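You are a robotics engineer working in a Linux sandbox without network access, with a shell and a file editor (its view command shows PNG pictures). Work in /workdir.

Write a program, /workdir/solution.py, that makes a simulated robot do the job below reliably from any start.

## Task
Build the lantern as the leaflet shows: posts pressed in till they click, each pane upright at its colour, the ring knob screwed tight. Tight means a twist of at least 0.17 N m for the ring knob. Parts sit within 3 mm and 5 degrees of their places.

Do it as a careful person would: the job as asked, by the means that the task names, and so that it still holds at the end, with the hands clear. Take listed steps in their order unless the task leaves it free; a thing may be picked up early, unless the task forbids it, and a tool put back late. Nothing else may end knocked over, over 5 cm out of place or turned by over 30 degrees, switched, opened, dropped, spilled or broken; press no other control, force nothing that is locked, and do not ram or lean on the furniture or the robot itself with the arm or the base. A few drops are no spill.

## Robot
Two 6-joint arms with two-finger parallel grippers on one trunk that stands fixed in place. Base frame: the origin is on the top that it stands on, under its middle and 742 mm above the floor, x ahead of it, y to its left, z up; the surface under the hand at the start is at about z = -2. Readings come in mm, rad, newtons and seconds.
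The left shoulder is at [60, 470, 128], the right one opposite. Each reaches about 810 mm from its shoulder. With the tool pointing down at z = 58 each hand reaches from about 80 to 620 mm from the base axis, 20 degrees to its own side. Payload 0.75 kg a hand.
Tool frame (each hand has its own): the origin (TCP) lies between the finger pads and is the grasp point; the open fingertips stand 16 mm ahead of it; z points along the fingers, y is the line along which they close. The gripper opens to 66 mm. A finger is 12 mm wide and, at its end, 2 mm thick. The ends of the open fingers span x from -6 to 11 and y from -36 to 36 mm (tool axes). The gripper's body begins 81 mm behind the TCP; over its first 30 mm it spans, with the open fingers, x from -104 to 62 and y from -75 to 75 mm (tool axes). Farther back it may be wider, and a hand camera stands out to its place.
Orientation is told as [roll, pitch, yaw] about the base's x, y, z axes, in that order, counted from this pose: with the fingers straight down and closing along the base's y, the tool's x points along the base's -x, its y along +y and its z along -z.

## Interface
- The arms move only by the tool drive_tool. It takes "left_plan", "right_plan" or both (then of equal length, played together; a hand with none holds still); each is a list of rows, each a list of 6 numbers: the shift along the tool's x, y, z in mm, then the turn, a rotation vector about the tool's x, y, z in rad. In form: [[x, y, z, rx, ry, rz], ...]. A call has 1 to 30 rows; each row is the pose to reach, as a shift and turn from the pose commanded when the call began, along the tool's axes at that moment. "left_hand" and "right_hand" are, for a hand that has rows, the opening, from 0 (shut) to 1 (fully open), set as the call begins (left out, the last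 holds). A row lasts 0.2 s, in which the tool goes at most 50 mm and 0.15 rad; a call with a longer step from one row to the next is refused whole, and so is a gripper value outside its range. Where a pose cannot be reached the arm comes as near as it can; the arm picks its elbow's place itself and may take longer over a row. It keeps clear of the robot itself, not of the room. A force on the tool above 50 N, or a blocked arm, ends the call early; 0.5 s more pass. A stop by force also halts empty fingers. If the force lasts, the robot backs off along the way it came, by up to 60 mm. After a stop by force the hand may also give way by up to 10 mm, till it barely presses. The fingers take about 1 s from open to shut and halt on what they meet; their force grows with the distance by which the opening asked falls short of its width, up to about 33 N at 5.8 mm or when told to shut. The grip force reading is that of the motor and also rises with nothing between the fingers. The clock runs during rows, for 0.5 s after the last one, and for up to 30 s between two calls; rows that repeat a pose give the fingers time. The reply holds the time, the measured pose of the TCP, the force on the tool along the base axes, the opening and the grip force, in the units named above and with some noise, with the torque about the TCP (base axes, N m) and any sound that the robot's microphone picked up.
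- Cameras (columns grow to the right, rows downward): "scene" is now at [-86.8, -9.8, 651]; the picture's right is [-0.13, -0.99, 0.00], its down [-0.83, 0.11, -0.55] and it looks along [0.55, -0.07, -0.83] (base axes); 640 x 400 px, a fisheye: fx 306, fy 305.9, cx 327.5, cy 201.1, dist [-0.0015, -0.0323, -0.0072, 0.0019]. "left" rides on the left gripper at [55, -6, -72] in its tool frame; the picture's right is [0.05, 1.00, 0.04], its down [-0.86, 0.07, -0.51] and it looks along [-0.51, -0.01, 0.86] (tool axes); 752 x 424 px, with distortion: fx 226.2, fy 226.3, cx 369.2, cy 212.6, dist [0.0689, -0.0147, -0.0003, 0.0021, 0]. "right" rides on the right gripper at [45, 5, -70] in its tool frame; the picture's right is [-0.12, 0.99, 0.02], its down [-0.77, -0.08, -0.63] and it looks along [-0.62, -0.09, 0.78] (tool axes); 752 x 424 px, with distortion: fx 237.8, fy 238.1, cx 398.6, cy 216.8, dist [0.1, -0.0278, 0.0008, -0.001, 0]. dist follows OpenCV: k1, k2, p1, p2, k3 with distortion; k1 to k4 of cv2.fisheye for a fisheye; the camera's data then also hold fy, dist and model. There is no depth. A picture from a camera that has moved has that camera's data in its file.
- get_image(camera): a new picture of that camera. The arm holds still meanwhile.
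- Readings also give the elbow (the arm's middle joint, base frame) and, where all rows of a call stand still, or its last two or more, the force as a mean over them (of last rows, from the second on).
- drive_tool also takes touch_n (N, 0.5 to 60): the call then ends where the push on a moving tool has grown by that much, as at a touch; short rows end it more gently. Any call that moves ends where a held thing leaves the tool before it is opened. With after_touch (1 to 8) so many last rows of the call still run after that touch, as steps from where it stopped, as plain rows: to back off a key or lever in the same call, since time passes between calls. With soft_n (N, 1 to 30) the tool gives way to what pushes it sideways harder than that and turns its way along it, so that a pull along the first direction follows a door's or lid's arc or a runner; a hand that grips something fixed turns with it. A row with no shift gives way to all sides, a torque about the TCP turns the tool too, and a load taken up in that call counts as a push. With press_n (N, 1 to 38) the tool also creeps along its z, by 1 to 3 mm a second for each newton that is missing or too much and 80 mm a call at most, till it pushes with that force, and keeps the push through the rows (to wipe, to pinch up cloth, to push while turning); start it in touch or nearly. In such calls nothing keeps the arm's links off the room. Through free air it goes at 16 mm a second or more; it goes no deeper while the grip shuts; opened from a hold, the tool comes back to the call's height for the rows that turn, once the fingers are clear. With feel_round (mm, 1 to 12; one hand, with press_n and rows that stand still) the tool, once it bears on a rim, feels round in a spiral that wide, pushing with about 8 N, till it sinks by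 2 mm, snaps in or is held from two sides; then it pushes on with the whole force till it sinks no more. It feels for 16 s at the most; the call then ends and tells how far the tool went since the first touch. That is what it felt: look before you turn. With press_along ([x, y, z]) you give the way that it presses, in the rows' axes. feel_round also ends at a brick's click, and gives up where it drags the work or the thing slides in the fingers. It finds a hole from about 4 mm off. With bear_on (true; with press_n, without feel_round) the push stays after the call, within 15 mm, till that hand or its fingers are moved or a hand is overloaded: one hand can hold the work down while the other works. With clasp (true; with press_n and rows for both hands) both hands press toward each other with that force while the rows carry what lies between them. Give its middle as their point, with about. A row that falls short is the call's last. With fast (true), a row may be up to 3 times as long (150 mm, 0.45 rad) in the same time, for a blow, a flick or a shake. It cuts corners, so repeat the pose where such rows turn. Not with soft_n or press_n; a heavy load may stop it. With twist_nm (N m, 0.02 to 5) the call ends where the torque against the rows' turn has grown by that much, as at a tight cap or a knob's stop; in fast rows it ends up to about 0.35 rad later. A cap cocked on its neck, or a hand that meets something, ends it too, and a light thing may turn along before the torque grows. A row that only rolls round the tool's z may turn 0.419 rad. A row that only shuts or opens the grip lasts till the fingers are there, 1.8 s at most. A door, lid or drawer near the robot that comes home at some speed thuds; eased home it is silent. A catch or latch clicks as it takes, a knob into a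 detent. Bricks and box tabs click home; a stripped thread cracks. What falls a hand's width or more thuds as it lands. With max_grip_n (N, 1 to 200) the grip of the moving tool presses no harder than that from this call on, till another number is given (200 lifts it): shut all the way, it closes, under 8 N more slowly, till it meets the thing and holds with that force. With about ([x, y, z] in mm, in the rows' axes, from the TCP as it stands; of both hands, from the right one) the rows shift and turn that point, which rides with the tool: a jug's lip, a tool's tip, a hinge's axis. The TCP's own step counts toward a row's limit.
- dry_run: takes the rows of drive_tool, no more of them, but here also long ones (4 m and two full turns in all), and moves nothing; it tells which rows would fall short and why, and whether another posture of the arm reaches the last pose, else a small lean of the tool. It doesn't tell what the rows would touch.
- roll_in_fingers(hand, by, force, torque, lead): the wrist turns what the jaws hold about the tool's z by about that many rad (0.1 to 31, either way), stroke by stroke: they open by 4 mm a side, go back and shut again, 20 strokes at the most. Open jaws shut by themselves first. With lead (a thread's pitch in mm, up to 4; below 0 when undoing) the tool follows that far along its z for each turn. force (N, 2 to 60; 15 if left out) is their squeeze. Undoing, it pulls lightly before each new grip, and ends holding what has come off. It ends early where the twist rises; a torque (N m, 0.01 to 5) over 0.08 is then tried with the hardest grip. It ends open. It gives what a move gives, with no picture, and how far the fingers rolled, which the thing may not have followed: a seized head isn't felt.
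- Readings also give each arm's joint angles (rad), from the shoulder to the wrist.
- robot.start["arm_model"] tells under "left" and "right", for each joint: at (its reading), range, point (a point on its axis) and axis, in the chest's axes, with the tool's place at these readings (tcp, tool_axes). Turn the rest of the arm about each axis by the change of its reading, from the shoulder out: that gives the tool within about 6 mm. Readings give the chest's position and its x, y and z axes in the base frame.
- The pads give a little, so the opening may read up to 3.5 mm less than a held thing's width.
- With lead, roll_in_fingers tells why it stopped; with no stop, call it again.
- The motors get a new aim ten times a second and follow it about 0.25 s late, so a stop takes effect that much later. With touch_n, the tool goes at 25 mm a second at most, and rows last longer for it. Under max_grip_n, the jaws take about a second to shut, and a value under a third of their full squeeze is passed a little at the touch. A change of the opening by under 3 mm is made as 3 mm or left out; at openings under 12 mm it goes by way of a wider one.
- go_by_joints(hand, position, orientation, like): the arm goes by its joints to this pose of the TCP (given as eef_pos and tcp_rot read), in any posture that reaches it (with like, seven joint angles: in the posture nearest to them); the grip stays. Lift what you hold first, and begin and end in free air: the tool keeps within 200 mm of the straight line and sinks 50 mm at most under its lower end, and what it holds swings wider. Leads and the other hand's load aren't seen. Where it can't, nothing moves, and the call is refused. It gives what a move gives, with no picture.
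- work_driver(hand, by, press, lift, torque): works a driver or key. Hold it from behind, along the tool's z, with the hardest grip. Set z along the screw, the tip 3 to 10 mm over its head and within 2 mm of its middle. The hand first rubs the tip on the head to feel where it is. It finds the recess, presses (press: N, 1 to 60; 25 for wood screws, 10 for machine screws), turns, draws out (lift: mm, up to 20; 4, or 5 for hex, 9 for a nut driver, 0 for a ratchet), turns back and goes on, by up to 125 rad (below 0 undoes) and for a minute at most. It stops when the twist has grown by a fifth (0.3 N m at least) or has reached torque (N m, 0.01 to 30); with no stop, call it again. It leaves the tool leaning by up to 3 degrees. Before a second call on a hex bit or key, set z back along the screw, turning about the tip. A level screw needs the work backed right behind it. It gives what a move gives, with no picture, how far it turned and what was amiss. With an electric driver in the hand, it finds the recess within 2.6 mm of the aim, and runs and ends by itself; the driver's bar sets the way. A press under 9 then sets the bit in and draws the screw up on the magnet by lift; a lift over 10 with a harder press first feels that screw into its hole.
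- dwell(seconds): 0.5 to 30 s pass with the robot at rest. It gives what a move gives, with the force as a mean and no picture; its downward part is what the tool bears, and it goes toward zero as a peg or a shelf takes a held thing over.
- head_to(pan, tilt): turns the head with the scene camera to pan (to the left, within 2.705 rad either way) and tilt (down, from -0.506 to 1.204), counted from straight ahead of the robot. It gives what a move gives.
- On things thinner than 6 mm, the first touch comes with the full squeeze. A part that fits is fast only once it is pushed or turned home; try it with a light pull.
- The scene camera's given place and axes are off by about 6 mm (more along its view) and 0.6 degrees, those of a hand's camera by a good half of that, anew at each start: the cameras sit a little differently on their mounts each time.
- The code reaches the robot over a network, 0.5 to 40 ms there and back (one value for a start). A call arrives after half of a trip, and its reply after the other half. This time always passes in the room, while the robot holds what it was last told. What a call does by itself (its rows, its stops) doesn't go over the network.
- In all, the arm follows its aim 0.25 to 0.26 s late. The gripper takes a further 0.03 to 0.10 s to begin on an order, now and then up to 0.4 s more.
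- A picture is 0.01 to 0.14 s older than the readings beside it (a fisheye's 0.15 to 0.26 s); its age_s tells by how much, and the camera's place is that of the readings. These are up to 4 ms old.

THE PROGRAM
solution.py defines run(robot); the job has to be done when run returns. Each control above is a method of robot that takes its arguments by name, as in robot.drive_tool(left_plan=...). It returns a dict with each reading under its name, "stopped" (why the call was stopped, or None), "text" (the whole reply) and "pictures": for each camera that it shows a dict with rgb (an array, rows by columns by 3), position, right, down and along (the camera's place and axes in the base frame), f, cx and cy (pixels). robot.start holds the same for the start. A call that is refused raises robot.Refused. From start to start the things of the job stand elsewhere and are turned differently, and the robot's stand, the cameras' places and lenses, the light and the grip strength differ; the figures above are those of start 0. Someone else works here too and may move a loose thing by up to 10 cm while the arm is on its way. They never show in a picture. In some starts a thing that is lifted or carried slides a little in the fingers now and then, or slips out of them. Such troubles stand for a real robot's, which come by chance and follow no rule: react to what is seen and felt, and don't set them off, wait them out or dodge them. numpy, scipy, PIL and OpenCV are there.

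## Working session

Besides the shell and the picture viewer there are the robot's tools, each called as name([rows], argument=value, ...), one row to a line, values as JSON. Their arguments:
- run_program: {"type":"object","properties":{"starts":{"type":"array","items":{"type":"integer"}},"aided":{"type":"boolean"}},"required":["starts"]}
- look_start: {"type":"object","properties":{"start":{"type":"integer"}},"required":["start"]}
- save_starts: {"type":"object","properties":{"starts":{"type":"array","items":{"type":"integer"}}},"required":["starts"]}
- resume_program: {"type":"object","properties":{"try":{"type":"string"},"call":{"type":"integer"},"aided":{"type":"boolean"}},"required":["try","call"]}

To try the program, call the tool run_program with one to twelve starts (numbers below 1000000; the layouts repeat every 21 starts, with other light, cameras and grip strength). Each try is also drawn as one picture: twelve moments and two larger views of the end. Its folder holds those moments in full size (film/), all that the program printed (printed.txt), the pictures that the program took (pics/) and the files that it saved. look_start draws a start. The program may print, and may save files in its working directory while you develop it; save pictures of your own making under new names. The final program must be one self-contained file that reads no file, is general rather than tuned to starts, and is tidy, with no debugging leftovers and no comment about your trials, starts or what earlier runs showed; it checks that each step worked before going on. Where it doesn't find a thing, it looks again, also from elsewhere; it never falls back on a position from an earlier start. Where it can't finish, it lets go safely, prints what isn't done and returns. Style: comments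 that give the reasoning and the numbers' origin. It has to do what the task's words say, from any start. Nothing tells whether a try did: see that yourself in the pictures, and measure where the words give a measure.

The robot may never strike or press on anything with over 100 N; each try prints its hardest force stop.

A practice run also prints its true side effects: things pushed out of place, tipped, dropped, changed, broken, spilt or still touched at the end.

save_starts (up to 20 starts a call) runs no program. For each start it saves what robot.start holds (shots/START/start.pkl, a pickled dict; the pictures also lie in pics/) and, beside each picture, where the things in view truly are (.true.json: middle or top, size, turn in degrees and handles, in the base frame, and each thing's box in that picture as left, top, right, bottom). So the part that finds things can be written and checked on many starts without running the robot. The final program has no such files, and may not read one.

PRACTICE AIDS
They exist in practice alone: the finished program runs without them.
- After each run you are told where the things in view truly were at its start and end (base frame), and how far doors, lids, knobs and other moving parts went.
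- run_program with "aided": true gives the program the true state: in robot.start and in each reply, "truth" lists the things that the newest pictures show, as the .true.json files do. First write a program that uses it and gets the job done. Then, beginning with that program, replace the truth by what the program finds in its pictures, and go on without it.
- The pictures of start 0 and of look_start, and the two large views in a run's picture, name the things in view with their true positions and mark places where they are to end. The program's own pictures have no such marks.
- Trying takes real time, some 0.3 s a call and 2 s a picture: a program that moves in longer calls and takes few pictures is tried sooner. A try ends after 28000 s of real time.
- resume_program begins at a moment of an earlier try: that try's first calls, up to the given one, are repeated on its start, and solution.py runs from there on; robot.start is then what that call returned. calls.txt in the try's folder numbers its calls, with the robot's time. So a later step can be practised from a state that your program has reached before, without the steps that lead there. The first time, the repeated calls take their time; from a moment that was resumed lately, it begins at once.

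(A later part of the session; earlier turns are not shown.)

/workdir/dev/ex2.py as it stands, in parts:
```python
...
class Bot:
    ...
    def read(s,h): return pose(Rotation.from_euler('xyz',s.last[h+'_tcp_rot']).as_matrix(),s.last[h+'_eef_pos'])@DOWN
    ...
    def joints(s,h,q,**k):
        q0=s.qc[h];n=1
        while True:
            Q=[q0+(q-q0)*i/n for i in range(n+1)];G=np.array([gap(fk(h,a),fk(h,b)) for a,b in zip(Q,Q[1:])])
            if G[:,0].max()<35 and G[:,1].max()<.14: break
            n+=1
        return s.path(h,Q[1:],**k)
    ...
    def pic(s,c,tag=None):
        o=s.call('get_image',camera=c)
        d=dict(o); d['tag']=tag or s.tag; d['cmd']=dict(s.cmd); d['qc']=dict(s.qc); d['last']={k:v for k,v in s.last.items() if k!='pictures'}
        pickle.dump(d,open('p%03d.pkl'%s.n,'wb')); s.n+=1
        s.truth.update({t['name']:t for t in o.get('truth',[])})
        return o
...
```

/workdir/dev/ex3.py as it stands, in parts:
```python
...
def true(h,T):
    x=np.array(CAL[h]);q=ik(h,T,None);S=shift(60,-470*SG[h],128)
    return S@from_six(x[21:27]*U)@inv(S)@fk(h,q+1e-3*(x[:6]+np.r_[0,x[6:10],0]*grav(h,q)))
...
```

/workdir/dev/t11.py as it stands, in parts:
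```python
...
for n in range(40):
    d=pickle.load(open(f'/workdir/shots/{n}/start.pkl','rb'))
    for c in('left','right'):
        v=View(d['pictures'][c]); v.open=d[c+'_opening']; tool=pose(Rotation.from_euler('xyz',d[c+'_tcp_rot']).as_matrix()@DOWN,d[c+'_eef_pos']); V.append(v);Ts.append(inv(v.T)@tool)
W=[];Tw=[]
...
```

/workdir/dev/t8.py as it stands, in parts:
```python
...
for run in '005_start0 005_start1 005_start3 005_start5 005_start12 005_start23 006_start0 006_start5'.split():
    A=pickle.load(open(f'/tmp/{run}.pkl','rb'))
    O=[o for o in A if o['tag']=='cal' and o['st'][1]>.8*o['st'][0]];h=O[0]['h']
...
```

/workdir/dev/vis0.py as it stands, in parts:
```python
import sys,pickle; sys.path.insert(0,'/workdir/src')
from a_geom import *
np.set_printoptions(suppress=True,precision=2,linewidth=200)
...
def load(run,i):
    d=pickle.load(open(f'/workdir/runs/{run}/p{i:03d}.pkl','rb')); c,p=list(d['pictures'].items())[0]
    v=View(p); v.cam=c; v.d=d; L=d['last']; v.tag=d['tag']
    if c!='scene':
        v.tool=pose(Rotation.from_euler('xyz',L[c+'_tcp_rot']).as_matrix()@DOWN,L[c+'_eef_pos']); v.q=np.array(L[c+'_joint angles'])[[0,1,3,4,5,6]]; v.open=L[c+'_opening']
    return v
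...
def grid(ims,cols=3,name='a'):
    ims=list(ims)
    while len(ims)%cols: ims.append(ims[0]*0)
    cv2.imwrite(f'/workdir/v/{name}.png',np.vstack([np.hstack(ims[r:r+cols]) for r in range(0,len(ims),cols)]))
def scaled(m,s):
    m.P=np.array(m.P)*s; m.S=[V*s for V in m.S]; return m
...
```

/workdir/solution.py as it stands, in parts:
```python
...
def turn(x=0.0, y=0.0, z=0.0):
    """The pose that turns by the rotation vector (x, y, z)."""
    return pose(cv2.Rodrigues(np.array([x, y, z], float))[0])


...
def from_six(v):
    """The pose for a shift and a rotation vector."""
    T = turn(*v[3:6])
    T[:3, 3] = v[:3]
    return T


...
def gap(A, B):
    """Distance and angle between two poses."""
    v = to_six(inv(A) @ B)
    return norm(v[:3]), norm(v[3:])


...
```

```bash
cd /workdir && cp src/a_geom.py dev/geom0.py && sed -i 's/^from a_geom import \*/from geom0 import */' dev/vis0.py && cat > src/a_geom.py <<'E'
import itertools

import cv2
import numpy as np
from scipy.spatial import ConvexHull
from scipy.spatial.transform import Rotation

# ----------------------------------------------------------------------------
# Poses: 4 x 4 matrices or stacks of them; lengths in mm, angles in rad
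# ----------------------------------------------------------------------------

DEG = np.pi / 180
QUARTERS = np.arange(4) * np.pi / 2
UP = np.array([0.0, 0.0, 1.0])
RANDOM = np.random.default_rng(0)


def norm(v):
    return np.sqrt(np.sum(np.square(v), axis=-1))


def unit(v):
    return np.asarray(v, float) / np.maximum(norm(v), 1e-9)[..., None]


def vector(*parts):
    return np.stack(np.broadcast_arrays(*parts), axis=-1).astype(float)


def combinations(*ranges):
    """Every combination of the values given, as one flat array for each range."""
    return [grid.ravel() for grid in np.meshgrid(*ranges, indexing="ij")]


def pose(rotation, place=(0, 0, 0)):
    T = np.zeros(np.broadcast_shapes(np.shape(rotation)[:-2], np.shape(place)[:-1]) + (4, 4))
    T[..., :3, :3], T[..., :3, 3], T[..., 3, 3] = rotation, place, 1
    return T


def place_of(T):
    return T[..., :3, 3]


def shift(x=0.0, y=0.0, z=0.0):
    return pose(np.eye(3), vector(x, y, z))


def from_six(v):
    """The pose for a shift and a rotation vector."""
    v = np.array(v, float)
    rotation = Rotation.from_rotvec(v[..., 3:].reshape(-1, 3)).as_matrix()
    return pose(rotation.reshape(v.shape[:-1] + (3, 3)), v[..., :3])


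def to_six(T):
    spin = Rotation.from_matrix(T[..., :3, :3].reshape(-1, 3, 3)).as_rotvec()
    return np.concatenate([place_of(T), spin.reshape(T.shape[:-2] + (3,))], axis=-1)


def turn(x=0.0, y=0.0, z=0.0):
    """The pose that turns by the rotation vector (x, y, z)."""
    return from_six(vector(0, 0, 0, x, y, z))


def standing(x, y, z=0.0, yaw=0.0):
    return from_six(vector(x, y, z, 0, 0, yaw))


def inv(T):
    back = np.swapaxes(T[..., :3, :3], -1, -2)
    return pose(back, -(back @ T[..., :3, 3:])[..., 0])


def sized(T, scale):
    """The same pose with its shift scaled."""
    return pose(T[..., :3, :3], place_of(T) * np.asarray(scale)[..., None])


def apply(T, points):
    """Carries a point, or rows of points, out of the frame T."""
    points = np.asarray(points, float)
    if points.ndim == 1:
        return T[..., :3, :3] @ points + place_of(T)
    return points @ np.swapaxes(T[..., :3, :3], -1, -2) + place_of(T)[..., None, :]


def gap(A, B):
    """Distance and angle between two poses."""
    v = to_six(inv(A) @ B)
    return norm(v[..., :3]), norm(v[..., 3:])


def yaw_of(T):
    return np.arctan2(T[..., 1, 0] - T[..., 0, 1], T[..., 0, 0] + T[..., 1, 1])


def tilt_of(T):
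    return np.arccos(np.clip(T[..., 2, 2], -1, 1))


def wrap(angle, period=2 * np.pi):
    return (angle + period / 2) % period - period / 2


E
cat > src/b_arm.py <<'E'
# ----------------------------------------------------------------------------
# The arms. The link lengths are those of robot.start["arm_model"].
# ----------------------------------------------------------------------------

SIDE = {"left": -1, "right": 1}  # the left arm's rolling joints count the other way round
OTHER = {"left": "right", "right": "left"}
SHOULDER = {hand: shift(60, -470 * side, 128) for hand, side in SIDE.items()}
ELBOW_OFFSET, LINK, HAND_LENGTH = 59.55, 300.0, 199.75
FINGERS_DOWN = pose(np.diag([-1.0, 1.0, -1.0]))
FULL_OPENING, FINGERTIP = 66.0, 16.3

# The joints' ranges less a margin. The elbow is never quite stretched, and the wrist stays
# bent to one side: where it is straight, its two rolling joints would have to whirl round.
LOWEST = np.array([-2.2, -1.5, 0.45, -2.2, 0.25, -2.95])
HIGHEST = np.array([2.4, 1.15, 2.9, 2.2, 2.12, 2.95])


def links(hand, q):
    """The frames of the six links and of the tool at the joint angles q."""
    q, side = np.moveaxis(np.asarray(q, float), -1, 0), SIDE[hand]
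    steps = [SHOULDER[hand] @ turn(z=side * q[0]), turn(y=q[1]),
             from_six(vector(ELBOW_OFFSET, 0, LINK, 0, q[2], 0)), standing(0, 0, LINK, side * q[3]),
             turn(y=q[4]), turn(z=side * q[5]), shift(z=HAND_LENGTH)]
    return list(itertools.accumulate(steps, np.matmul))


def forward(hand, q):
    return links(hand, q)[-1]


def inverse(hand, T):
    """Joint angles for the tool pose T, elbow up. Out of reach they fail in_range."""
    side = SIDE[hand]
    x, y, z = np.moveaxis(apply(T, [0, 0, -HAND_LENGTH]) - place_of(SHOULDER[hand]), -1, 0)
    upper, kink = np.hypot(ELBOW_OFFSET, LINK), np.arctan2(ELBOW_OFFSET, LINK)
    bend = np.arccos(np.clip((x * x + y * y + z * z - upper ** 2 - LINK ** 2) / (2 * upper * LINK), -1, 1))
    lean = np.arctan2(np.hypot(x, y), z) - np.arctan2(LINK * np.sin(bend), upper + LINK * np.cos(bend))
    waist = np.arctan2(y, x)
    W = inv(turn(z=waist) @ turn(y=lean + bend)) @ T
    return vector(side * waist, lean - kink, bend + kink, side * np.arctan2(W[..., 1, 2], W[..., 0, 2]),
                  tilt_of(W), side * np.arctan2(W[..., 2, 1], -W[..., 2, 0]))


def leeway(q):
    """How far the tightest joint is from the end of its range."""
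    return np.minimum(q - LOWEST, HIGHEST - q).min(axis=-1)


def in_range(q):
    return leeway(q) > 0


def aimed(yaw=0.0, pitch=0.0, roll=0.0):
    """A tool orientation: fingers down, swung up by pitch toward the heading yaw, then rolled."""
    return turn(z=yaw) @ turn(y=-np.asarray(pitch)) @ FINGERS_DOWN @ turn(z=roll)


def beads(first, last, count):
    """A row of balls, each as x, y, z and radius."""
    return np.linspace(first, last, count)


def hand_balls(opening, lens):
    """Balls that fill the gripper, in the tool's frame; lens is where its camera sits."""
    finger = np.vstack([beads((5.5, 1.5, 14, 2.5), (11, 10.5, -22, 8), 7),
                        beads((0, 1.5, 14, 2.5), (-9, 10.5, -22, 8), 7),
                        beads((11, 15, -34, 11), (11, 16, -60, 14), 3),
                        beads((-12, 15, -34, 11), (-18, 16, -60, 14), 3)]) + [0, opening / 2, 0, 0]
    return np.vstack([finger, finger * [1, -1, 1, 1],
                      beads((8, -56, -90, 21), (8, 56, -90, 21), 5),
                      beads((-18, -56, -90, 21), (-18, 56, -90, 21), 5),
                      beads((0, 0, -122, 32), (-80, 0, -115, 32), 3),
                      beads((30, 0, -88, 12), (lens[0] + 5, lens[1], lens[2] - 8, 17), 2)])


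LINK_BALLS = {1: beads((0, 0, 0, 50), (0, 0, 300, 36), 6),
              2: beads((0, 0, 0, 50), (0, 0, 300, 38), 7),
              4: beads((0, 0, 35, 36), (-15, 0, 55, 36), 2)}


def carried(T, balls):
    """Balls carried out of the frame T."""
    middles = apply(T, balls[:, :3])
    return np.concatenate([middles, np.broadcast_to(balls[:, 3:], middles.shape[:-1] + (1,))], axis=-1)


E
cat > src/c_shapes.py <<'E'
# ----------------------------------------------------------------------------
# Shapes, measured in close pictures of the kit at the size whose base is 156 mm wide.
# All parts of a kit share one scale, which is found anew each time.
# ----------------------------------------------------------------------------


class Shape:
    """Points on edges (to fit to pictures), convex solids (that hide and collide) and coloured spots.

    An edge point with a radius lies on the axis of something round and stands for its outline,
    the sign telling on which side.
    """

    def __init__(self):
        self.points, self.ways, self.radii = np.zeros((0, 3)), np.zeros((0, 3)), np.zeros(0)
        self.solids, self.corners, self.spots = [], np.zeros((0, 3)), {}

    def edge(self, points, ways, radius=0.0):
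        for r in {radius, -radius}:
            self.points = np.vstack([self.points, points])
            self.ways = np.vstack([self.ways, np.broadcast_to(unit(ways), points.shape)])
            self.radii = np.r_[self.radii, np.full(len(points), r)]

    def line(self, a, b, count, radius=0.0):
        self.edge(np.linspace(a, b, count + 2)[1:-1], np.subtract(b, a), radius)

    def loop(self, corners, *counts):
        for i, corner in enumerate(corners):
            self.line(corners[i - 1], corner, counts[i % len(counts)])

    def circle(self, T, size, count, radius=0.0):
        rim = disc(size, 0, count)
        self.edge(apply(T, rim), np.cross(UP, rim) @ T[:3, :3].T, radius)

    def solid(self, *corners):
        corners = np.vstack(corners)
        self.solids.append(np.unique(ConvexHull(corners).equations.round(5), axis=0))
        self.corners = np.vstack([self.corners, corners])

    def block(self, half_x, half_y, low, high, along_y, along_x, along_z):
        bottom, top = oblong(half_x, half_y, low), oblong(half_x, half_y, high)
        self.loop(bottom, along_y, along_x)
        self.loop(top, along_y, along_x)
        for a, b in zip(bottom, top):
            self.line(a, b, along_z)

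    def drum(self, radius, low, high, around, along):
        self.circle(shift(z=low), radius, around)
        self.circle(shift(z=high), radius, around)
        self.line([0, 0, low], [0, 0, high], along, radius)
        self.solid(disc(radius, low), disc(radius, high))

    def spot(self, colour, points):
        self.spots[colour] = np.vstack([self.spots.get(colour, np.zeros((0, 3))), points])

    def outline(self, eye):
        """The edge points, those of round bodies moved out to where the eye's rays graze them."""
        to_eye = eye - self.points
        to_eye -= self.ways * np.sum(to_eye * self.ways, axis=1, keepdims=True)
        share = np.minimum(abs(self.radii) / np.maximum(norm(to_eye), 1e-6), 1)[:, None]
        toward, radii = unit(to_eye), self.radii[:, None]
        return self.points + abs(radii) * share * toward + radii * np.sqrt(1 - share ** 2) * np.cross(self.ways, toward)

    def hides(self, points, eye, margin):
        """Whether a solid, grown by the margin, lies between each point and the eye."""
        hidden = False
        for planes in self.solids:
            outside = points @ planes[:, :3].T + planes[:, 3] - margin
            rate = (eye - points) @ planes[:, :3].T + 1e-9
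            crossing = -outside / rate
            enters = np.where(rate < 0, crossing, 0).max(axis=-1)
            hidden = hidden | (enters < np.where(rate > 0, crossing, 1).min(axis=-1))
        return hidden

    def distance(self, points):
        """How far outside the shape each point lies, at the least."""
        return np.min([(points @ planes[:, :3].T + planes[:, 3]).max(axis=-1) for planes in self.solids], axis=0)


def oblong(half_x, half_y, z):
    return vector(half_x * np.array([1, -1, -1, 1]), half_y * np.array([1, 1, -1, -1]), z)


def disc(radius, z, count=16):
    angles = np.arange(count) * 2 * np.pi / count
    return vector(radius * np.cos(angles), radius * np.sin(angles), z)


def box(half_x, half_y, low, high):
    return np.vstack([oblong(half_x, half_y, low), oblong(half_x, half_y, high)])


COLOURS = ("red", "green", "blue", "yellow")  # of the base's sides, anticlockwise from its x axis
BASE_TOP, POST_PITCH, RING_RADIUS, RING_HEIGHT = 24.0, 60.0, 25.0, 10.0
TENON, POST_HEIGHT, PIN = 14.0, 150.0, 10.0
PANE_HALF, PANE_HEIGHT = 54.5, 148.0
FRAME_HEIGHT = 14.0
CANDLE_RADIUS, CANDLE_HEIGHT = 20.0, 60.0
ROOF_PLUG, ROOF_TOP, STUD_TOP = 8.0, 70.0, 81.0
NUT_RADIUS, NUT_HEIGHT = 14.0, 14.0


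def base_shape(half=78.0, strip=35.0, strip_from=66.0, strip_drop=13.6, socket=5.3, bore=21.0):
    shape, top = Shape(), BASE_TOP
    shape.loop(oblong(half, half, top), 16)
    shape.loop(oblong(half, half, 0), 6)
    shape.solid(box(half, half, 0, top))
    for T, colour in zip(turn(z=QUARTERS), COLOURS):
        shape.line(*apply(T, [[half, half, 0], [half, half, top]]), 2)
        shape.line(*apply(T, [[strip_from, -strip, top + 0.3], [strip_from, strip, top + 0.3]]), 8)
        shape.line(*apply(T, [[half + 0.3, -strip, top - strip_drop], [half + 0.3, strip, top - strip_drop]]), 6)
        for y in (-strip, strip):
            shape.line(*apply(T, [[strip_from, y, top + 0.3], [half, y, top + 0.3]]), 3)
            shape.line(*apply(T, [[half + 0.3, y, top], [half + 0.3, y, top - strip_drop]]), 3)
        shape.loop(apply(T @ shift(POST_PITCH, POST_PITCH), oblong(socket, socket, top)), 3)
        shape.spot(colour, apply(T, vector(72, [-22, 0, 22], top)))
        shape.spot("slate", apply(T, [[48, 0, top], [42, 42, top]]))
    shape.circle(shift(z=top + RING_HEIGHT), RING_RADIUS, 20)
    shape.circle(shift(z=top + RING_HEIGHT), bore, 20)
    shape.solid(disc(RING_RADIUS, top), disc(RING_RADIUS, top + RING_HEIGHT))
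    return shape


def post_shape(half=10.0, core=5.0, groove=2.6, mouth=4.3, lead=4.0, chamfer=1.5, pin=3.5):
    shape, top = Shape(), POST_HEIGHT
    for T in turn(z=QUARTERS):
        shape.line(*apply(T, [[half, half, 0], [half, half, top]]), 22)
        shape.line(*apply(T, [[core, core, chamfer - TENON], [core, core, 0]]), 4)
        shape.line(*apply(T, [[core, -core, chamfer - TENON], [core, core, chamfer - TENON]]), 3)
        for side in (-1, 1):
            shape.line(*apply(T, [[half, side * groove, 0], [half, side * groove, top - lead]]), 9)
            shape.line(*apply(T, [[half, side * groove, 0], [half, side * half, 0]]), 2)
            shape.line(*apply(T, [[half, side * mouth, top], [half, side * half, top]]), 2)
    shape.line([0, 0, top], [0, 0, top + PIN - chamfer], 4, pin)
    shape.circle(shift(z=top + PIN), pin - chamfer, 6)
    shape.solid(box(half, half, 0, top))
    shape.solid(box(core, core, chamfer - TENON, 0), oblong(core - chamfer, core - chamfer, -TENON))
    shape.solid(disc(pin, top, 8), disc(pin, top + PIN - chamfer, 8), disc(pin - chamfer, top + PIN, 8))
    shape.spot("wood", vector(0, 0, np.linspace(15, 135, 7)))
    return shape


def pane_shape(colour, half=2.0):
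    shape = Shape()
    shape.block(PANE_HALF, half, 0, PANE_HEIGHT, 2, 18, 18)
    shape.solid(box(PANE_HALF, half, 0, PANE_HEIGHT))
    x, z = combinations(np.linspace(-40, 40, 5), np.linspace(30, 130, 5))
    shape.spot(colour, vector(x, 0, z))
    return shape


def frame_shape(half=75.0, inner=51.0, hole=4.0):
    shape = Shape()
    shape.block(half, half, 0, FRAME_HEIGHT, 12, 12, 2)
    shape.block(inner, inner, 0, FRAME_HEIGHT, 8, 8, 0)
    for T in turn(z=QUARTERS):
        for z in (0, FRAME_HEIGHT):
            shape.circle(T @ shift(POST_PITCH, POST_PITCH, z), hole, 6)
        shape.solid(apply(T @ shift((half + inner) / 2), box((half - inner) / 2, half, 0, FRAME_HEIGHT)))
        shape.spot("wood", apply(T, vector(63, [-40, -14, 14, 40], FRAME_HEIGHT)))
        shape.spot("table", apply(T, [[25, 25, 0], [96, 0, 0]]))
    return shape


def candle_shape():
    shape = Shape()
    shape.drum(CANDLE_RADIUS, 0, CANDLE_HEIGHT, 28, 12)
    shape.solid(box(1, 1, CANDLE_HEIGHT, CANDLE_HEIGHT + 10))
    shape.spot("wax", np.vstack([disc(13, CANDLE_HEIGHT, 6), disc(10, 25, 3)]))
    return shape


def roof_shape(half=80.0, eaves=2.0, crown=22.0, ridge=50.0, chimney=15.0, stud=3.0, plug=50.0):
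    shape = Shape()
    foot, head = oblong(half, half, ROOF_PLUG + eaves), oblong(crown, crown, ridge)
    shape.loop(oblong(half, half, ROOF_PLUG), 14)
    shape.loop(foot, 14)
    shape.loop(head, 3)
    for a, b in zip(foot, head):
        shape.line(a, b, 8)
    shape.solid(oblong(half, half, ROOF_PLUG), foot, head)
    shape.drum(chimney, ridge, ROOF_TOP, 14, 5)
    shape.drum(stud, ROOF_TOP, STUD_TOP, 6, 3)
    shape.block(plug, plug, 0, ROOF_PLUG, 6, 6, 2)
    shape.solid(box(plug, plug, 0, ROOF_PLUG))
    shape.spot("copper", np.vstack([oblong(68, 68, 18), disc(68, 18, 4), disc(40, 38, 8)]))
    shape.spot("table", disc(104, 0, 4))
    return shape


def knob_shape(neck=7.0, neck_top=22.0, ring_middle=37.5, ring=15.0, wire=2.5):
    shape, ring_pose = Shape(), shift(z=ring_middle) @ turn(x=np.pi / 2)
    shape.drum(NUT_RADIUS, 0, NUT_HEIGHT, 20, 6)
    shape.solid(disc(NUT_RADIUS - 1, NUT_HEIGHT), disc(neck, neck_top))
    shape.circle(ring_pose, ring, 22, wire)
    shape.spot("brass", np.vstack([disc(7, 7, 5), apply(ring_pose, disc(ring, 0, 6))]))
    shape.spot("table", [[0, 0, ring_middle], [26, 0, 10], [-26, 0, 10]])
    return shape


def holder_shape(half_x, half_y, height):
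    shape = Shape()
    shape.block(half_x, half_y, 0, height, 9, 14, 2)
    shape.solid(box(half_x, half_y, 0, height))
    x, y = combinations(np.linspace(8 - half_x, half_x - 8, 5), [8 - half_y, half_y - 8])
    shape.spot("pine", vector(x, y, height))
    return shape


def fingers_shape(opening):
    """The straight edges of both fingers that their own camera sees, and the fingers' bulk."""
    shape = Shape()
    for side in (-1, 1):
        def at(*points):
            return (np.array(points) + [0, opening / 2, 0]) * [1, side, 1]
        tip = at((8.2, 0, 16.3), (-1.7, 0, 16.3), (8.2, 2, 16.3), (-1.7, 2, 16.3))
        knee = at((16, 5, -34), (-20, 5, -34), (18.4, 24.2, -34), (-20, 24.2, -34))
        bulge = at(*itertools.product((24, -25), (6.5, 27.5), (-41,)), *itertools.product((25, -33), (7, 28), (-70,)))
        shape.line(*at((8.17, 2.05, 16.3), (17.5, 22.3, -29.8)), 14)
        shape.line(*at((-2.3, 0.1, 14.4), (-25.5, 6.7, -49.3)), 14)
        shape.line(*at((8.17, -0.1, 16.3), (-2.3, -0.1, 16.4)), 5)
        shape.solid(tip, knee)
        shape.solid(knee, bulge)
    return shape


E
python - <<'E'
import json
for t in json.load(open('/workdir/shots/5/pics/000_scene.true.json')) if False else []: print(t)
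E
ls shots/5 shots/5/pics; python -c "
import json,glob
d=json.load(open(glob.glob('/workdir/shots/5/pics/*scene*true.json')[0]));print(type(d));print(json.dumps(d)[:2600])"
```

```text
shots/5:
pics
start.pkl

shots/5/pics:
000_left.json
000_left.png
000_left.true.json
000_right.json
000_right.png
000_right.true.json
000_scene.json
000_scene.png
000_scene.true.json
<class 'dict'>
{"time_s": 0.0, "things": [{"name": "lantern base", "centre": [201.0, -107.0, 9.0], "size": [147.0, 147.0, 32.0], "yaw": -177.0, "tilt": 0, "foot_top_z": [-7.0, 25.0], "box": [314, 235, 395, 308]}, {"name": "lantern candle", "centre": [304.0, 46.0, 26.0], "size": [38.0, 38.0, 66.0], "yaw": 134.0, "tilt": 0, "foot_top_z": [-7.0, 59.0], "box": [271, 221, 290, 249]}, {"name": "green pane", "centre": [376.0, -233.0, 70.0], "size": [102.0, 4.0, 139.0], "yaw": -2.0, "tilt": 2, "foot_top_z": [1.0, 140.0], "box": [384, 151, 401, 217]}, {"name": "yellow pane", "centre": [374.0, -275.0, 70.0], "size": [102.0, 4.0, 139.0], "yaw": -2.0, "tilt": 1, "foot_top_z": [1.0, 140.0], "box": [399, 158, 419, 214]}, {"name": "blue pane", "centre": [373.0, -317.0, 70.0], "size": [102.0, 4.0, 139.0], "yaw": -2.0, "tilt": 2, "foot_top_z": [1.0, 140.0], "box": [415, 149, 436, 215]}, {"name": "red pane", "centre": [371.0, -360.0, 70.0], "size": [102.0, 4.0, 139.0], "yaw": -2.0, "tilt": 1, "foot_top_z": [1.0, 140.0], "box": [430, 148, 453, 210]}, {"name": "top frame", "centre": [270.0, 265.0, 0.0], "size": [141.0, 141.0, 13.0], "yaw": 9.0, "tilt": 0, "foot_top_z": [-7.0, 6.0], "box": [166, 229, 228, 300]}, {"name": "copper roof", "centre": [339.0, -587.0, 31.0], "size": [150.0, 150.0, 76.0], "yaw": -21.0, "tilt": 0, "foot_top_z": [-7.0, 69.0], "box": [477, 174, 527, 225]}, {"name": "corner post", "centre": [397.0, 125.0, 84.0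], "size": [19.0, 19.0, 164.0], "yaw": -170.0, "tilt": 0, "foot_top_z": [3.0, 166.0], "box": [232, 168, 252, 213]}, {"name": "corner post", "centre": [400.0, 80.0, 84.0], "size": [19.0, 19.0, 164.0], "yaw": 93.0, "tilt": 0, "foot_top_z": [3.0, 166.0], "box": [251, 165, 269, 210]}, {"name": "corner post", "centre": [402.0, 36.0, 84.0], "size": [19.0, 19.0, 164.0], "yaw": 93.0, "tilt": 0, "foot_top_z": [3.0, 166.0], "box": [270, 162, 286, 207]}, {"name": "corner post", "centre": [404.0, -8.0, 84.0], "size": [19.0, 19.0, 164.0], "yaw": 93.0, "tilt": 0, "foot_top_z": [3.0, 166.0], "box": [290, 159, 304, 204]}, {"name": "ring knob", "centre": [231.0, 78.0, 2.0], "size": [38.0, 26.0, 52.0], "yaw": -86.0, "tilt": 106, "foot_top_z": [-18.0, 22.0], "box": [262, 257, 279, 280]}, {"name": "post holder", "centre": [401.0, 58.0, 5.0], "size": [188.0, 75.0, 23.0], "yaw": -87.0, "tilt": 0, "foot_top_z": [-7.0, 16.0], "box": [237, 189, 313, 228]}, {"name": "pane holder", "centre": [373.0, -298.0, 7.0], "size": [165.0, 113.0, 28.0], "yaw": -92.0, "tilt": 0, "foot_top_z": [-7.0, 21.0], "box": [376, 182, 447, 223]}, {"name": "lantern leaflet", "centre": [560.0, -125.0, 123.0], "siz
```

```bash
cd /workdir && cat > src/d_vision.py <<'E'
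# ----------------------------------------------------------------------------
# Pictures
# ----------------------------------------------------------------------------


def sample(image, pixels, method=cv2.INTER_LINEAR):
    """The image's values at a two-dimensional array of pixel positions; zero outside it."""
    return cv2.remap(image, np.clip(pixels, -9, 9999).astype(np.float32), None, method)


def given_pose(data):
    u, _, v = np.linalg.svd(np.array([data["right"], data["down"], data["along"]]).T)
    return pose(u @ v, data["position"])


class Picture:
    """A picture with its lens, and with how the arms and fingers stood."""

    def __init__(self, camera, data, joints, openings):
        self.camera, self.joints, self.openings = camera, dict(joints), dict(openings)
        self.given = given_pose(data)
        self.rgb = data["rgb"].astype(np.float32)
        self.size = np.array(self.rgb.shape[1::-1])
        self.focal = np.array([data["f"], data.get("fy", data["f"])])
        self.centre = np.array([data["cx"], data["cy"]])
        self.dist, self.fisheye = data.get("dist", np.zeros(5)), data.get("model") == "fisheye"
        self.grains = {}

    def project(self, points):
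        """Pixel positions of points that are given in the camera's frame."""
        depth, k = np.maximum(points[..., 2], 1e-3), self.dist
        x, y = points[..., 0] / depth, points[..., 1] / depth
        r2 = x * x + y * y + 1e-12
        if self.fisheye:
            angle = np.arctan(np.sqrt(r2))
            a2 = angle * angle
            gain = angle * (1 + a2 * (k[0] + a2 * (k[1] + a2 * (k[2] + a2 * k[3])))) / np.sqrt(r2)
            return vector(x * gain, y * gain) * self.focal + self.centre
        capped = np.minimum(r2, 4.0)  # far outside the picture the polynomial would fold back into it
        gain = np.maximum(1 + capped * (k[0] + capped * (k[1] + capped * k[4])), 0.7)
        u = x * gain + 2 * k[2] * x * y + k[3] * (r2 + 2 * x * x)
        v = y * gain + 2 * k[3] * x * y + k[2] * (r2 + 2 * y * y)
        return vector(u, v) * self.focal + self.centre

    def shows(self, points, border=5):
        """Whether points in the camera's frame lie in the well-drawn part of the picture."""
        pixels = self.project(points)
        ahead = points[..., 2] > (0.42 if self.fisheye else 0.55) * norm(points)
        return ahead & np.all((pixels > border) & (pixels < self.size - 1 - border), axis=-1)

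    def grain(self, blur):
        """Which way the edges run: cosine and sine of twice the gradient's angle, faded where it is weak."""
        if not self.grains:
            soft = cv2.GaussianBlur(np.sqrt(self.rgb + 10), (0, 0), 0.8)
            gx, gy = cv2.Sobel(soft, -1, 1, 0) / 8, cv2.Sobel(soft, -1, 0, 1) / 8
            power = (gx * gx + gy * gy).sum(axis=2) + 0.08
            self.grains[0] = np.dstack([(gx * gx - gy * gy).sum(axis=2) / power, 2 * (gx * gy).sum(axis=2) / power])
        if blur not in self.grains:
            self.grains[blur] = cv2.GaussianBlur(self.grains[0], (0, 0), blur)
        return self.grains[blur]

    def nearest_edges(self, pixels, normals, reach):
        """Along each normal: the offset of the likeliest edge within reach, and its clearness from 0 to 1."""
        steps = np.arange(-reach - 1, reach + 1.01, 0.5)
        line = pixels[:, None] + steps[:, None] * normals[:, None]
        along = (normals[:, ::-1] * [1, -1])[:, None]
        profile = np.mean([sample(self.rgb, np.clip(line + k * along, 1, self.size - 3), cv2.INTER_CUBIC)
                           for k in (-1.2, 0, 1.2)], axis=0)
        slope = norm(profile[:, 2:] - profile[:, :-2])
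        before, here, after, steps = slope[:, :-2], slope[:, 1:-1], slope[:, 2:], steps[2:-2]
        contrast = here * (here >= before) * (here > after) / np.sqrt(profile[:, 2:-2].mean(axis=2) + 10)
        clearness = contrast ** 3 / (contrast ** 3 + 0.5)
        best = np.arange(len(pixels)), np.argmax(clearness * np.exp(-0.8 * (steps / reach) ** 2), axis=1)
        before, here, after = before[best], here[best], after[best]
        return steps[best[1]] + np.clip(0.25 * (before - after) / np.minimum(before - 2 * here + after, -1e-6), -1, 1), clearness[best]


E
cat > src/e_world.py <<'E'
# ----------------------------------------------------------------------------
# What is where: one Kalman filter over the robot's own errors and the things' poses
# ----------------------------------------------------------------------------

# The state's layout, and for each part the standard deviation before anything is seen.
SCALE, TABLE = 0, 1
FIT = slice(2, 9)  # what a single fit may be off by, in pose and scale, however many edges it has
SCENE = slice(9, 15)
ARM = {"left": slice(15, 43), "right": slice(43, 71)}
FIT_DOUBT = [0.12, 0.12, 0.12, 0.0015, 0.0015, 0.0015, 0.002]
SCENE_DOUBT = [5, 5, 9, 0.009, 0.009, 0.009]
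# Within an arm's part: the joints' zero points, their sag under the arm's weight, how the arm sits
# on its stand, how the camera sits on the hand, and a rest that changes from posture to posture.
ZERO, SAG, STAND, LENS, REST = slice(0, 6), slice(6, 10), slice(10, 16), slice(16, 22), slice(22, 28)
REST_DOUBT = np.array([0.35, 0.35, 0.35, 0.002, 0.002, 0.002])
ARM_DOUBT = np.r_[0.016, 0.012, 0.012, 0.042, 0.038, 0.05, 0.002, 0.003, 0.008, 0.006,
                  2.5, 2.5, 2.5, 0.009, 0.009, 0.003, 2.5, 2.5, 5, 0.006, 0.006, 0.006, REST_DOUBT]
LINK_MASSES = {1: (0.8, (15, 0, 200)), 2: (0.35, (0, 0, 100)), 3: (0.4, (0, 0, -50)), 5: (0.8, (0, 0, 75))}


def weight_torques(hand, q):
    """The torque (N m) of the arm's own weight on its second to fifth joint."""
    frames = links(hand, q)
    axes = {1: frames[1][:3, 1], 2: frames[2][:3, 1], 3: SIDE[hand] * frames[3][:3, 2], 4: frames[4][:3, 1]}
    moments = {joint: sum(mass * (apply(frames[link], middle) - place_of(frames[joint]))
                          for link, (mass, middle) in LINK_MASSES.items() if link >= joint) for joint in axes}
    return np.array([9.81e-3 * (moments[j][0] * axis[1] - moments[j][1] * axis[0]) for j, axis in axes.items()])


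def doubt(across, up, tilt, yaw):
    """Standard deviations of a pose, from mm and degrees."""
    return np.array([across, across, up, tilt * DEG, tilt * DEG, yaw * DEG])


class Thing:
    """Its pose is that of its parent, times seat, times the filter's correction, times lie.

    The parent is the table (None), a hand (its name) or another thing.
    """

    def __init__(self, name, shape, states):
        self.name, self.shape, self.states = name, shape, states
        self.parent, self.seat, self.lie, self.known, self.scaled = None, np.eye(4), np.eye(4), False, True


class World:
    def __init__(self, mounts):
        self.mounts = mounts  # each hand camera in its tool's frame, as the robot tells it
        self.spread = np.diag(np.r_[0.05, 5, FIT_DOUBT, SCENE_DOUBT, ARM_DOUBT, ARM_DOUBT] ** 2)
        self.state = np.zeros(len(self.spread))
        self.state[[SCALE, TABLE]] = 1, -4
        self.things, self.joints, self.openings = [], {}, {}
        self.fingers = self.add("fingers", None)
        self.fingers.scaled = False

    @property
    def scale(self):
        return self.state[SCALE]

    @property
    def table(self):
        return self.state[TABLE]

    def add(self, name, shape):
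        self.things.append(Thing(name, shape, slice(len(self.state), len(self.state) + 6)))
        self.state, self.spread = np.pad(self.state, (0, 6)), np.pad(self.spread, (0, 6))
        return self.things[-1]

    def known(self):
        return [thing for thing in self.things if thing.known]

    def forget(self, states, deviations):
        self.state[states], self.spread[states], self.spread[:, states] = 0, 0, 0
        self.loosen(states, deviations)

    def loosen(self, states, deviations):
        self.spread[states, states] += np.diag(np.square(deviations))

    def put(self, thing, parent, seat, deviations, lie=np.eye(4)):
        thing.parent, thing.seat, thing.lie, thing.known = parent, seat, lie, thing is not self.fingers
        self.forget(thing.states, deviations)

    def moved(self, hand, q, opening):
        """Takes in an arm's readings. The farther it went, the less of its rest error stays."""
        kept = np.exp(-norm(q - self.joints.get(hand, q)) / 1.5)
        rest = slice(ARM[hand].start + REST.start, ARM[hand].stop)
        self.state[rest] *= kept
        self.spread[rest] *= kept
        self.spread[:, rest] *= kept
        self.loosen(rest, REST_DOUBT * np.sqrt(1 - kept ** 2))
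        self.joints[hand], self.openings[hand] = q, opening

    # -- True poses, for the filter's state or for a stack of states

    def tool(self, hand, q=None, state=None):
        q = self.joints[hand] if q is None else q
        error = (self.state if state is None else state)[..., ARM[hand]]
        angles = q + error[..., ZERO]
        angles[..., 1:5] += error[..., SAG] * weight_torques(hand, q)
        stand = SHOULDER[hand] @ from_six(error[..., STAND]) @ inv(SHOULDER[hand])
        return stand @ forward(hand, angles) @ from_six(error[..., REST])

    def joints_for(self, hand, T):
        """The joint readings at which the tool truly is at T."""
        q = wanted = inverse(hand, T)
        for _ in range(4):
            q = q + wrap(wanted - inverse(hand, self.tool(hand, q)))
        return q

    def lens(self, hand, state=None):
        return self.mounts[hand] @ from_six((self.state if state is None else state)[..., ARM[hand]][..., LENS])

    def camera(self, picture, state=None):
        if picture.camera == "scene":
            return picture.given @ from_six((self.state if state is None else state)[..., SCENE])
        return self.tool(picture.camera, picture.joints[picture.camera], state) @ self.lens(picture.camera, state)

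    def pose(self, thing, joints=None, state=None):
        state = self.state if state is None else state
        if thing.parent is None:
            seat = shift(z=state[..., TABLE]) @ thing.seat
        elif thing.parent in SIDE:
            seat = self.tool(thing.parent, (joints or self.joints)[thing.parent], state) @ thing.seat
        else:
            seat = self.pose(thing.parent, joints, state) @ sized(thing.seat, state[..., SCALE])
        return seat @ from_six(state[..., thing.states]) @ sized(thing.lie, state[..., SCALE])

    def on(self, thing, T):
        """The true pose of a frame that is given in the thing's own measures."""
        return self.pose(thing) @ sized(T, self.scale)

    def bent(self, hand, q):
        """Joint readings put right by the zero points alone, which is near enough for an arm's bulk."""
        return q + self.state[ARM[hand]][ZERO]

    def arm_balls(self, hand, frames, opening):
        parts = [carried(frames[link], balls) for link, balls in LINK_BALLS.items()]
        parts.append(carried(frames[-1], hand_balls(opening, place_of(self.lens(hand)))))
        return np.concatenate(parts, axis=-2)

    def standing_arm(self, hand, q, opening):
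        return self.arm_balls(hand, links(hand, inverse(hand, self.tool(hand, q))), opening)

    # -- Seeing

    def hidden(self, picture, points, thing=None):
        """Whether an arm or another thing lies between each point and the camera."""
        eye = place_of(self.camera(picture))
        hidden = np.zeros(len(points), bool)
        for hand, q in picture.joints.items():
            if hand == picture.camera:
                to_tool = inv(self.tool(hand, q))
                hidden |= fingers_shape(picture.openings[hand]).hides(apply(to_tool, points), apply(to_tool, eye), 1.0)
            else:
                hidden |= behind_balls(points, eye, self.standing_arm(hand, q, picture.openings[hand]), 2.0)
        for other in self.known():
            if other is not thing:
                to_other = inv(self.pose(other, picture.joints))
                hidden |= other.shape.hides(apply(to_other, points) / self.scale, apply(to_other, eye) / self.scale, 1.0)
        return hidden

    def relation(self, picture, thing, state):
        """The thing's pose in the camera's frame, its scale, and how these seven change with the state."""
        step = 1e-5
        states = state + step * np.eye(len(state) + 1, len(state), -1)
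        T = inv(self.camera(picture, states)) @ self.pose(thing, picture.joints, states) @ from_six(states[:, FIT][:, :6])
        scales = (states[:, SCALE] if thing.scaled else 1) + states[:, FIT][:, 6]
        return T[0], scales[0], np.c_[to_six(inv(T[0]) @ T[1:]), scales[1:] - scales[0]].T / step

    def visible_edges(self, picture, thing, T, scale):
        """The edge points in view at the pose T in the camera's frame, and their normals in the picture."""
        shape, eye = thing.shape, place_of(inv(T)) / scale
        points = shape.outline(eye)
        seen = picture.shows(apply(T, points * scale)) & ~shape.hides(points, eye, -0.15)
        seen &= abs(np.sum(unit(eye - points) * shape.ways, axis=1)) < 0.995
        if thing is not self.fingers:
            seen[seen] = ~self.hidden(picture, apply(self.camera(picture) @ T, points[seen] * scale), thing)
        points, ways = points[seen], shape.ways[seen]
        along = picture.project(apply(T, (points + 0.1 * ways) * scale)) - picture.project(apply(T, points * scale))
        return points, unit(along)[:, ::-1] * [-1, 1]

    def see(self, picture, thing, least=0.55):
        """Fits the thing's edges to the picture. If they fit, the filter learns from it.

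        Returns None if too little of it is in view, else whether it was seen.
        """
        self.forget(FIT, FIT_DOUBT)
        T, scale, J = self.relation(picture, thing, self.state)
        points, normals = self.visible_edges(picture, thing, T, scale)
        if len(points) < 18:
            return None
        change = search_edges(picture, T, scale, points, normals, J @ self.spread @ J.T)
        found, found_scale, state = T @ from_six(change[:6]), scale + change[6], self.state
        for _ in range(2):
            wanted = np.r_[to_six(inv(T) @ found), found_scale - scale] + J @ (state - self.state)
            state = self.state + self.spread @ J.T @ np.linalg.solve(J @ self.spread @ J.T, wanted)
            T, scale, J = self.relation(picture, thing, state)
        for reach in (4, 3, 2, 2, 1.5):
            points, normals = self.visible_edges(picture, thing, T, scale) if reach != 2 else (points, normals)
            if len(points) < 15:
                return None
            pixels = projections(picture, T, scale, points, 1e-4 * np.eye(8, 7, -1))
            slopes = np.sum((pixels[1:] - pixels[0]) * normals, axis=2).T / 1e-4
            offsets, clearness = picture.nearest_edges(pixels[0], normals, reach)
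            # Half a pixel of noise for each point, and less trust in those that stray.
            weights = clearness / (1 + (offsets / (0.4 * reach)) ** 2) ** 2 / 0.5 ** 2
            information = slopes.T @ (slopes * weights[:, None])
            pull = slopes.T @ (weights * offsets) + information @ J @ (state - self.state)
            gain = self.spread @ J.T @ np.linalg.inv(np.eye(7) + information @ J @ self.spread @ J.T)
            state, spread = self.state + gain @ pull, self.spread - gain @ information @ J @ self.spread
            T, scale, J = self.relation(picture, thing, state)
        change = J @ (state - self.state)
        thing.surprise = change @ np.linalg.solve(J @ self.spread @ J.T, change)
        thing.match, thing.count = edge_match(picture, pixels[0], normals, offsets, clearness), len(points)
        thing.fitted = T, scale
        if thing.match < least or thing.surprise > 45:
            return False
        self.state, self.spread = state, (spread + spread.T) / 2
        return True


def behind_balls(points, eye, balls, margin):
    """Whether one of the balls, grown by the margin, lies between each point and the eye."""
    rays = points - eye
    middles = balls[..., :3] - eye
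    along = np.clip(unit(rays) @ np.swapaxes(middles, -1, -2), 0, norm(rays)[..., None])
    off = np.sum(middles ** 2, axis=-1)[..., None, :] - along * (2 * unit(rays) @ np.swapaxes(middles, -1, -2) - along)
    return np.any(off < (balls[..., 3] + margin) ** 2, axis=-1)


def projections(picture, T, scale, points, changes):
    """Where the points show for each change of pose and scale."""
    return picture.project(apply(T @ from_six(changes[:, :6]), points * (scale + changes[:, 6, None, None])))


def doubled(normals):
    return vector(normals[..., 0] ** 2 - normals[..., 1] ** 2, 2 * normals[..., 0] * normals[..., 1])


def edge_match(picture, pixels, normals, offsets, clearness):
    """The share of edge points that lie on an edge of the picture which runs their way."""
    runs_along = np.sum(unit(sample(picture.grain(0.7), pixels[None])[0]) * doubled(normals), axis=1) > 0.75
    return np.mean(runs_along & (abs(offsets) < 1.0) & (clearness > 0.1))


def search_edges(picture, T, scale, points, normals, spread):
    """The change of pose and scale, within the spread, that lays the edges best on the picture's.

    Draws changes at random, keeps the best and draws again ever more closely round them.
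    """
    chosen = np.unique(np.linspace(0, len(points) - 1, 90).astype(int))
    points, normals, root = points[chosen], normals[chosen], np.linalg.cholesky(spread + 1e-12 * np.eye(7))
    pixels = projections(picture, T, scale, points, np.vstack([np.zeros(7), 0.01 * root.T]))
    motion = np.sum((pixels[1:] - pixels[0]) * normals, axis=2) / 0.01
    power, modes = np.linalg.eigh(motion @ motion.T / len(points))
    sway, root = np.sqrt(np.maximum(power, 1e-9)), root @ modes  # pixels for a standard deviation of each mode
    if sway.max() < 0.8:
        return np.zeros(7)
    count = int(np.clip(60 * np.prod(np.maximum(sway / 1.5, 1)), 300, 5000))
    draws = np.vstack([np.zeros(7), 1.3 * RANDOM.normal(size=(count, 7))])
    for blur in (4, 3, 2.5, 2, 1.5, 1, 1):
        if blur > max(sway.max() / 2, 1.5):
            continue
        grain = sample(picture.grain(blur), projections(picture, T, scale, points, draws @ root.T))
        score = np.mean(np.sum(grain * doubled(normals), axis=2), axis=1) - 0.004 * np.sum(draws ** 2, axis=1)
        best = draws[np.argsort(-score)[:25]]
        near = np.repeat(best, min(count // 12, 50), axis=0)
        draws = np.vstack([best, near + RANDOM.normal(size=near.shape) * np.minimum(0.6 * blur / sway, 0.5)])
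    return root @ best[0]


E
cat > dev/lib.py <<'E'
import sys,glob,pickle,json,time,os
os.environ['OMP_NUM_THREADS']='1';os.environ['OPENBLAS_NUM_THREADS']='1'
for f in sorted(glob.glob('/workdir/src/[a-y]_*.py')): exec(compile(open(f).read(),f,'exec'))
np.set_printoptions(suppress=True,precision=2,linewidth=200)
cv2.setNumThreads(1)
def rd(o,h): return pose(Rotation.from_euler('xyz',o[h+'_tcp_rot']).as_matrix(),o[h+'_eef_pos'])@FINGERS_DOWN
def oldrun(run):
    D=[pickle.load(open(f,'rb')) for f in sorted(glob.glob(f'/workdir/runs/{run}/p???.pkl'))]
    mounts={};truth={}
    for h in SIDE:
        M=[inv(rd(d['last'],h))@given_pose(d['pictures'][h]) for d in D if h in d['pictures']]
        mounts[h]=M[0]@from_six(np.median(to_six(inv(M[0])@np.array(M)),0)) if M else shift(50,0,-70)
    P=[]
    for d in D:
        c,p=list(d['pictures'].items())[0];J={h:inverse(h,rd(d['last'],h)) for h in SIDE}
        if c in SIDE: J[c]=inverse(c,given_pose(p)@inv(mounts[c]))
        P.append(Picture(c,p,J,{h:d['last'][h+'_opening'] for h in SIDE}));P[-1].truth=d.get('truth',[])
    return P,mounts
def shot(n):
    d=pickle.load(open(f'/workdir/shots/{n}/start.pkl','rb'));J={h:inverse(h,rd(d,h)) for h in SIDE}
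    P={c:Picture(c,p,J,{h:66. for h in SIDE}) for c,p in d['pictures'].items()};tr=[]
    for c in P:
        for t in json.load(open(f'/workdir/shots/{n}/pics/000_{c}.true.json'))['things']:
            if not any(t['name']==u['name'] and t.get('centre')==u.get('centre') for u in tr): tr.append(t)
    return P,{h:inv(rd(d,h))@P[h].given for h in SIDE},tr
def crop(pic,uv,size=(500,380),pad=10,cols=None,gamma=.7,text='',r=1.):
    lo,hi=uv.min(0)-pad,uv.max(0)+pad; c=(lo+hi)/2; k=min(np.array(size)/(hi-lo))*(1 if pic.camera=='scene' else -1)
    A=np.array([[k,0,size[0]/2-k*c[0]],[0,k,size[1]/2-k*c[1]]]); im=cv2.warpAffine((255*(pic.rgb[...,::-1]/255)**gamma).astype(np.uint8),A,size,flags=cv2.INTER_CUBIC)
    for i,p in enumerate(uv): cv2.circle(im,tuple(np.round((A[:,:2]@p+A[:,2])*16).astype(int)),int(16*r),(255,0,255) if cols is None else cols[i],-1,cv2.LINE_AA,4)
    cv2.putText(im,text,(4,14),0,.45,(0,255,255),1)
    return im
def overlay(w,pic,th,T=None,**k):
    T,s=T or w.relation(pic,th,w.state)[:2];P,n=w.visible_edges(pic,th,T,s)
    if len(P)<2: P=th.shape.points
    return crop(pic,pic.project(apply(T,P*s)),**k)
def grid(ims,cols=3,name='a'):
    ims=list(ims)
    while len(ims)%cols: ims.append(ims[0]*0)
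    cv2.imwrite(f'/workdir/v/{name}.png',np.vstack([np.hstack(ims[r:r+cols]) for r in range(0,len(ims),cols)]))
def from_truth(w,tr,dv=doubt(.7,.3,.3,.7)):
    s=[t for t in tr if t['name']=='lantern base'][0]['size'][0]/156;out=[]
    for t in tr:
        n=t['name'];lie=np.eye(4);d=dv
        if n=='lantern base': f=base_shape;a=()
        elif n=='lantern candle': f=candle_shape;a=()
        elif n.endswith(' pane'): f=pane_shape;a=(n.split()[0],);lie=shift(z=8);d=doubt(1.5,.5,1.5,1)
        elif n=='top frame': f=frame_shape;a=()
        elif n=='copper roof': f=roof_shape;a=()
        elif n=='corner post': f=post_shape;a=();lie=shift(z=24)
        elif n=='ring knob': f=knob_shape;a=();lie=shift(z=17.3)@shift(y=24)@turn(x=106*DEG);d=doubt(3,1,2,3)
        elif n=='post holder': f=holder_shape;a=(100,40,24)
        elif n=='pane holder': f=holder_shape;a=(88,60,30)
        else: continue
        th=w.add(n,f(*a));th.make=(f,a);w.put(th,None,standing(*t['centre'][:2],0,t['yaw']*DEG),d,lie);out.append(th)
    w.state[SCALE]=s;w.spread[0,0]=.003**2;w.state[TABLE]=[t for t in tr if t['name']=='lantern base'][0]['foot_top_z'][0];w.spread[1,1]=.3
    return out
E
cat > dev/t12.py <<'E'
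from lib import *
run=sys.argv[1];n=int(run.split('start')[1])
P,m=oldrun(run);S,_,tr=shot(n);w=World(m);TH=from_truth(w,tr)
for h in SIDE:
    w.moved(h,S[h].joints[h],66);w.fingers.shape=fingers_shape(66);w.put(w.fingers,h,np.eye(4),np.zeros(6));print(w.see(S[h],w.fingers),w.fingers.match,w.fingers.count,w.state[ARM[h]][LENS])
t0=time.time();fits=[]
for i,p in enumerate(P):
    for h in SIDE: w.moved(h,p.joints[h],p.openings[h])
    o=[]
    for th in sorted(TH,key=lambda t:0 if t.name in('lantern base','top frame') else 1):
        r=w.see(p,th,.55 if th.name not in('copper roof','ring knob') else 2)
        if r is not None: o.append(f"{th.name.replace('lantern ','').replace('corner ','')[:6]}{'+' if r else '-'}{th.match*100:.0f}/{th.count}/{th.surprise:.0f}");fits.append((i,TH.index(th),th.fitted,th.match,th.count))
    p.state=w.state.copy();p.grains={}
    if i%6==0: print(i,p.camera,' '.join(o))
print(time.time()-t0,len(fits),w.state[:2]*[156,1])
for h in SIDE: print(w.state[ARM[h]][:10]*1e3,w.state[ARM[h]][LENS])
pickle.dump((w.state,[p.state for p in P],fits),open(f'/tmp/{run}.pkl','wb'))
E
cd dev && python t12.py 006_start5 | cut -c1-260
```

```text
True 0.9833333333333333 60 [ 0.27  0.23 -2.52 -0.01  0.01 -0.  ]
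True 0.9 60 [-1.37  0.87  2.23  0.   -0.   -0.  ]
0 scene base+74/250/1 top fr+94/150/2 candle+100/67/9 green +64/86/6 yellow+88/83/3 blue p+90/80/1 red pa+88/80/1 copper-71/170/4 post+73/132/3 post+65/132/4 post+68/132/1 post+63/132/2 ring k-52/79/2 post h+87/55/0 pane h+85/55/1
6 right base+95/220/5 top fr+98/149/2 candle-53/38/14 green +59/83/3 yellow+90/88/4 blue p+95/88/4 red pa+95/88/2 copper-100/18/0 ring k-70/82/3 pane h+90/48/3
12 right base+98/191/0 green -51/43/0 yellow+86/63/0 blue p+91/79/1 red pa+94/78/0 copper-74/165/2 post+86/132/3 post h+85/34/0 pane h+72/32/0
18 right base+98/207/1 top fr+100/86/1 green +59/88/2 yellow+88/42/0 red pa+92/25/1 copper-81/67/1 post+86/81/1 ring k-62/73/1 post h+96/25/0 pane h+80/56/1
24 right base+98/210/1 top fr+100/144/2 candle+84/62/1 ring k-70/83/1
30 right base+98/209/2 green +70/44/5 yellow+94/50/0 blue p+94/54/0 red pa+87/60/0 copper-77/167/2 ring k-59/83/2 pane h+81/42/0
36 right base+98/167/2 top fr+93/104/0 candle+63/67/1 post+90/112/1 post+91/119/1 post+90/124/1 post+87/130/1 ring k-73/78/2 post h+85/40/0 pane h+86/28/1
42 right base+99/152/1 top fr+98/84/0 candle+66/67/0 post+89/129/0 post+91/128/0 post+88/129/1 post+88/130/0 ring k-60/58/2 post h+82/49/0 pane h+92/24/2
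48 right base+98/158/8 top fr+98/86/1 candle+66/67/0 post+89/129/0 post+90/128/1 post+88/130/1 post+87/130/0 ring k-61/64/3 post h+85/47/0 pane h+92/25/1
54 right base+93/92/1 yellow+97/33/0 blue p+92/86/0 red pa+94/87/1 copper-72/143/3 pane h+91/33/3
60 right base+94/84/3
66 right base-11/213/1 top fr+97/120/1 candle+60/67/1 green +65/20/1 yellow+92/39/1 blue p+100/22/0 post+100/77/0 post+100/86/0 post+99/95/0 post+95/100/0 ring k-67/79/3 post h+84/57/1 pane h+88/34/1
16.548051834106445 518 [146.18  -6.92]
[ -3.88 -13.14   4.6   34.42 -37.46 -54.04  -0.76   1.04  -0.     0.17] [ 0.3   0.19 -2.52 -0.01  0.01 -0.  ]
[ 19.47   2.36  -5.56 -56.44  -5.57  60.1    0.02   0.69   3.08   1.52] [-1.29  0.96  2.11  0.   -0.    0.  ]
```

```bash
cd /workdir/dev && (for r in 004_start0 005_start0 005_start1 005_start3; do python t12.py $r | tail -3 | head -1; done & for r in 005_start5 005_start12 005_start23 006_start0; do python t12.py $r | tail -3 | head -1; done; wait) && cat > t13.py <<'E'
from lib import *
RUNS='004_start0 005_start0 005_start1 005_start3 005_start5 005_start12 005_start23 006_start0 006_start5'.split()
def collect(name,nmax=40,minmatch=.5):
    out=[]
    for run in RUNS:
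        n=int(run.split('start')[1]);P,m=oldrun(run);S,_,tr=shot(n);w=World(m);TH=from_truth(w,tr);st,sts,fits=pickle.load(open(f'/tmp/{run}.pkl','rb'));w.state=st;last=None
        for i,k,(T,s),match,count in fits:
            if name in TH[k].name and ('holder' in name)==('holder' in TH[k].name) and match>minmatch and P[i].camera!='scene' and count>35 and (last is None or gap(last,T)[0]>15): out.append([norm(T[:3,3])/np.sqrt(count),run,i,k,w,P[i],TH[k],T,s]);last=T
        out.sort(key=lambda o:o[0]);out=out[:nmax]
    return out
if __name__=='__main__':
    ims=[]
    for name in sys.argv[1:]:
        for o in collect(name,12)[::2]: ims.append(overlay(o[4],o[5],o[6],(o[7],o[8]),text=f'{o[1]} {o[2]}'))
    grid(ims)
E
python t13.py roof knob
```

```text
6.893075227737427 209 [145.95  -6.93]
6.950401782989502 192 [143.72  -2.  ]
6.199791431427002 177 [144.23  -1.84]
6.311203241348267 182 [158.96  -5.  ]
6.684457063674927 204 [154.14  -3.84]
7.432214975357056 226 [159.04  -4.07]
6.182114362716675 180 [160.76  -6.62]
17.470911502838135 525 [144.06  -1.97]
```

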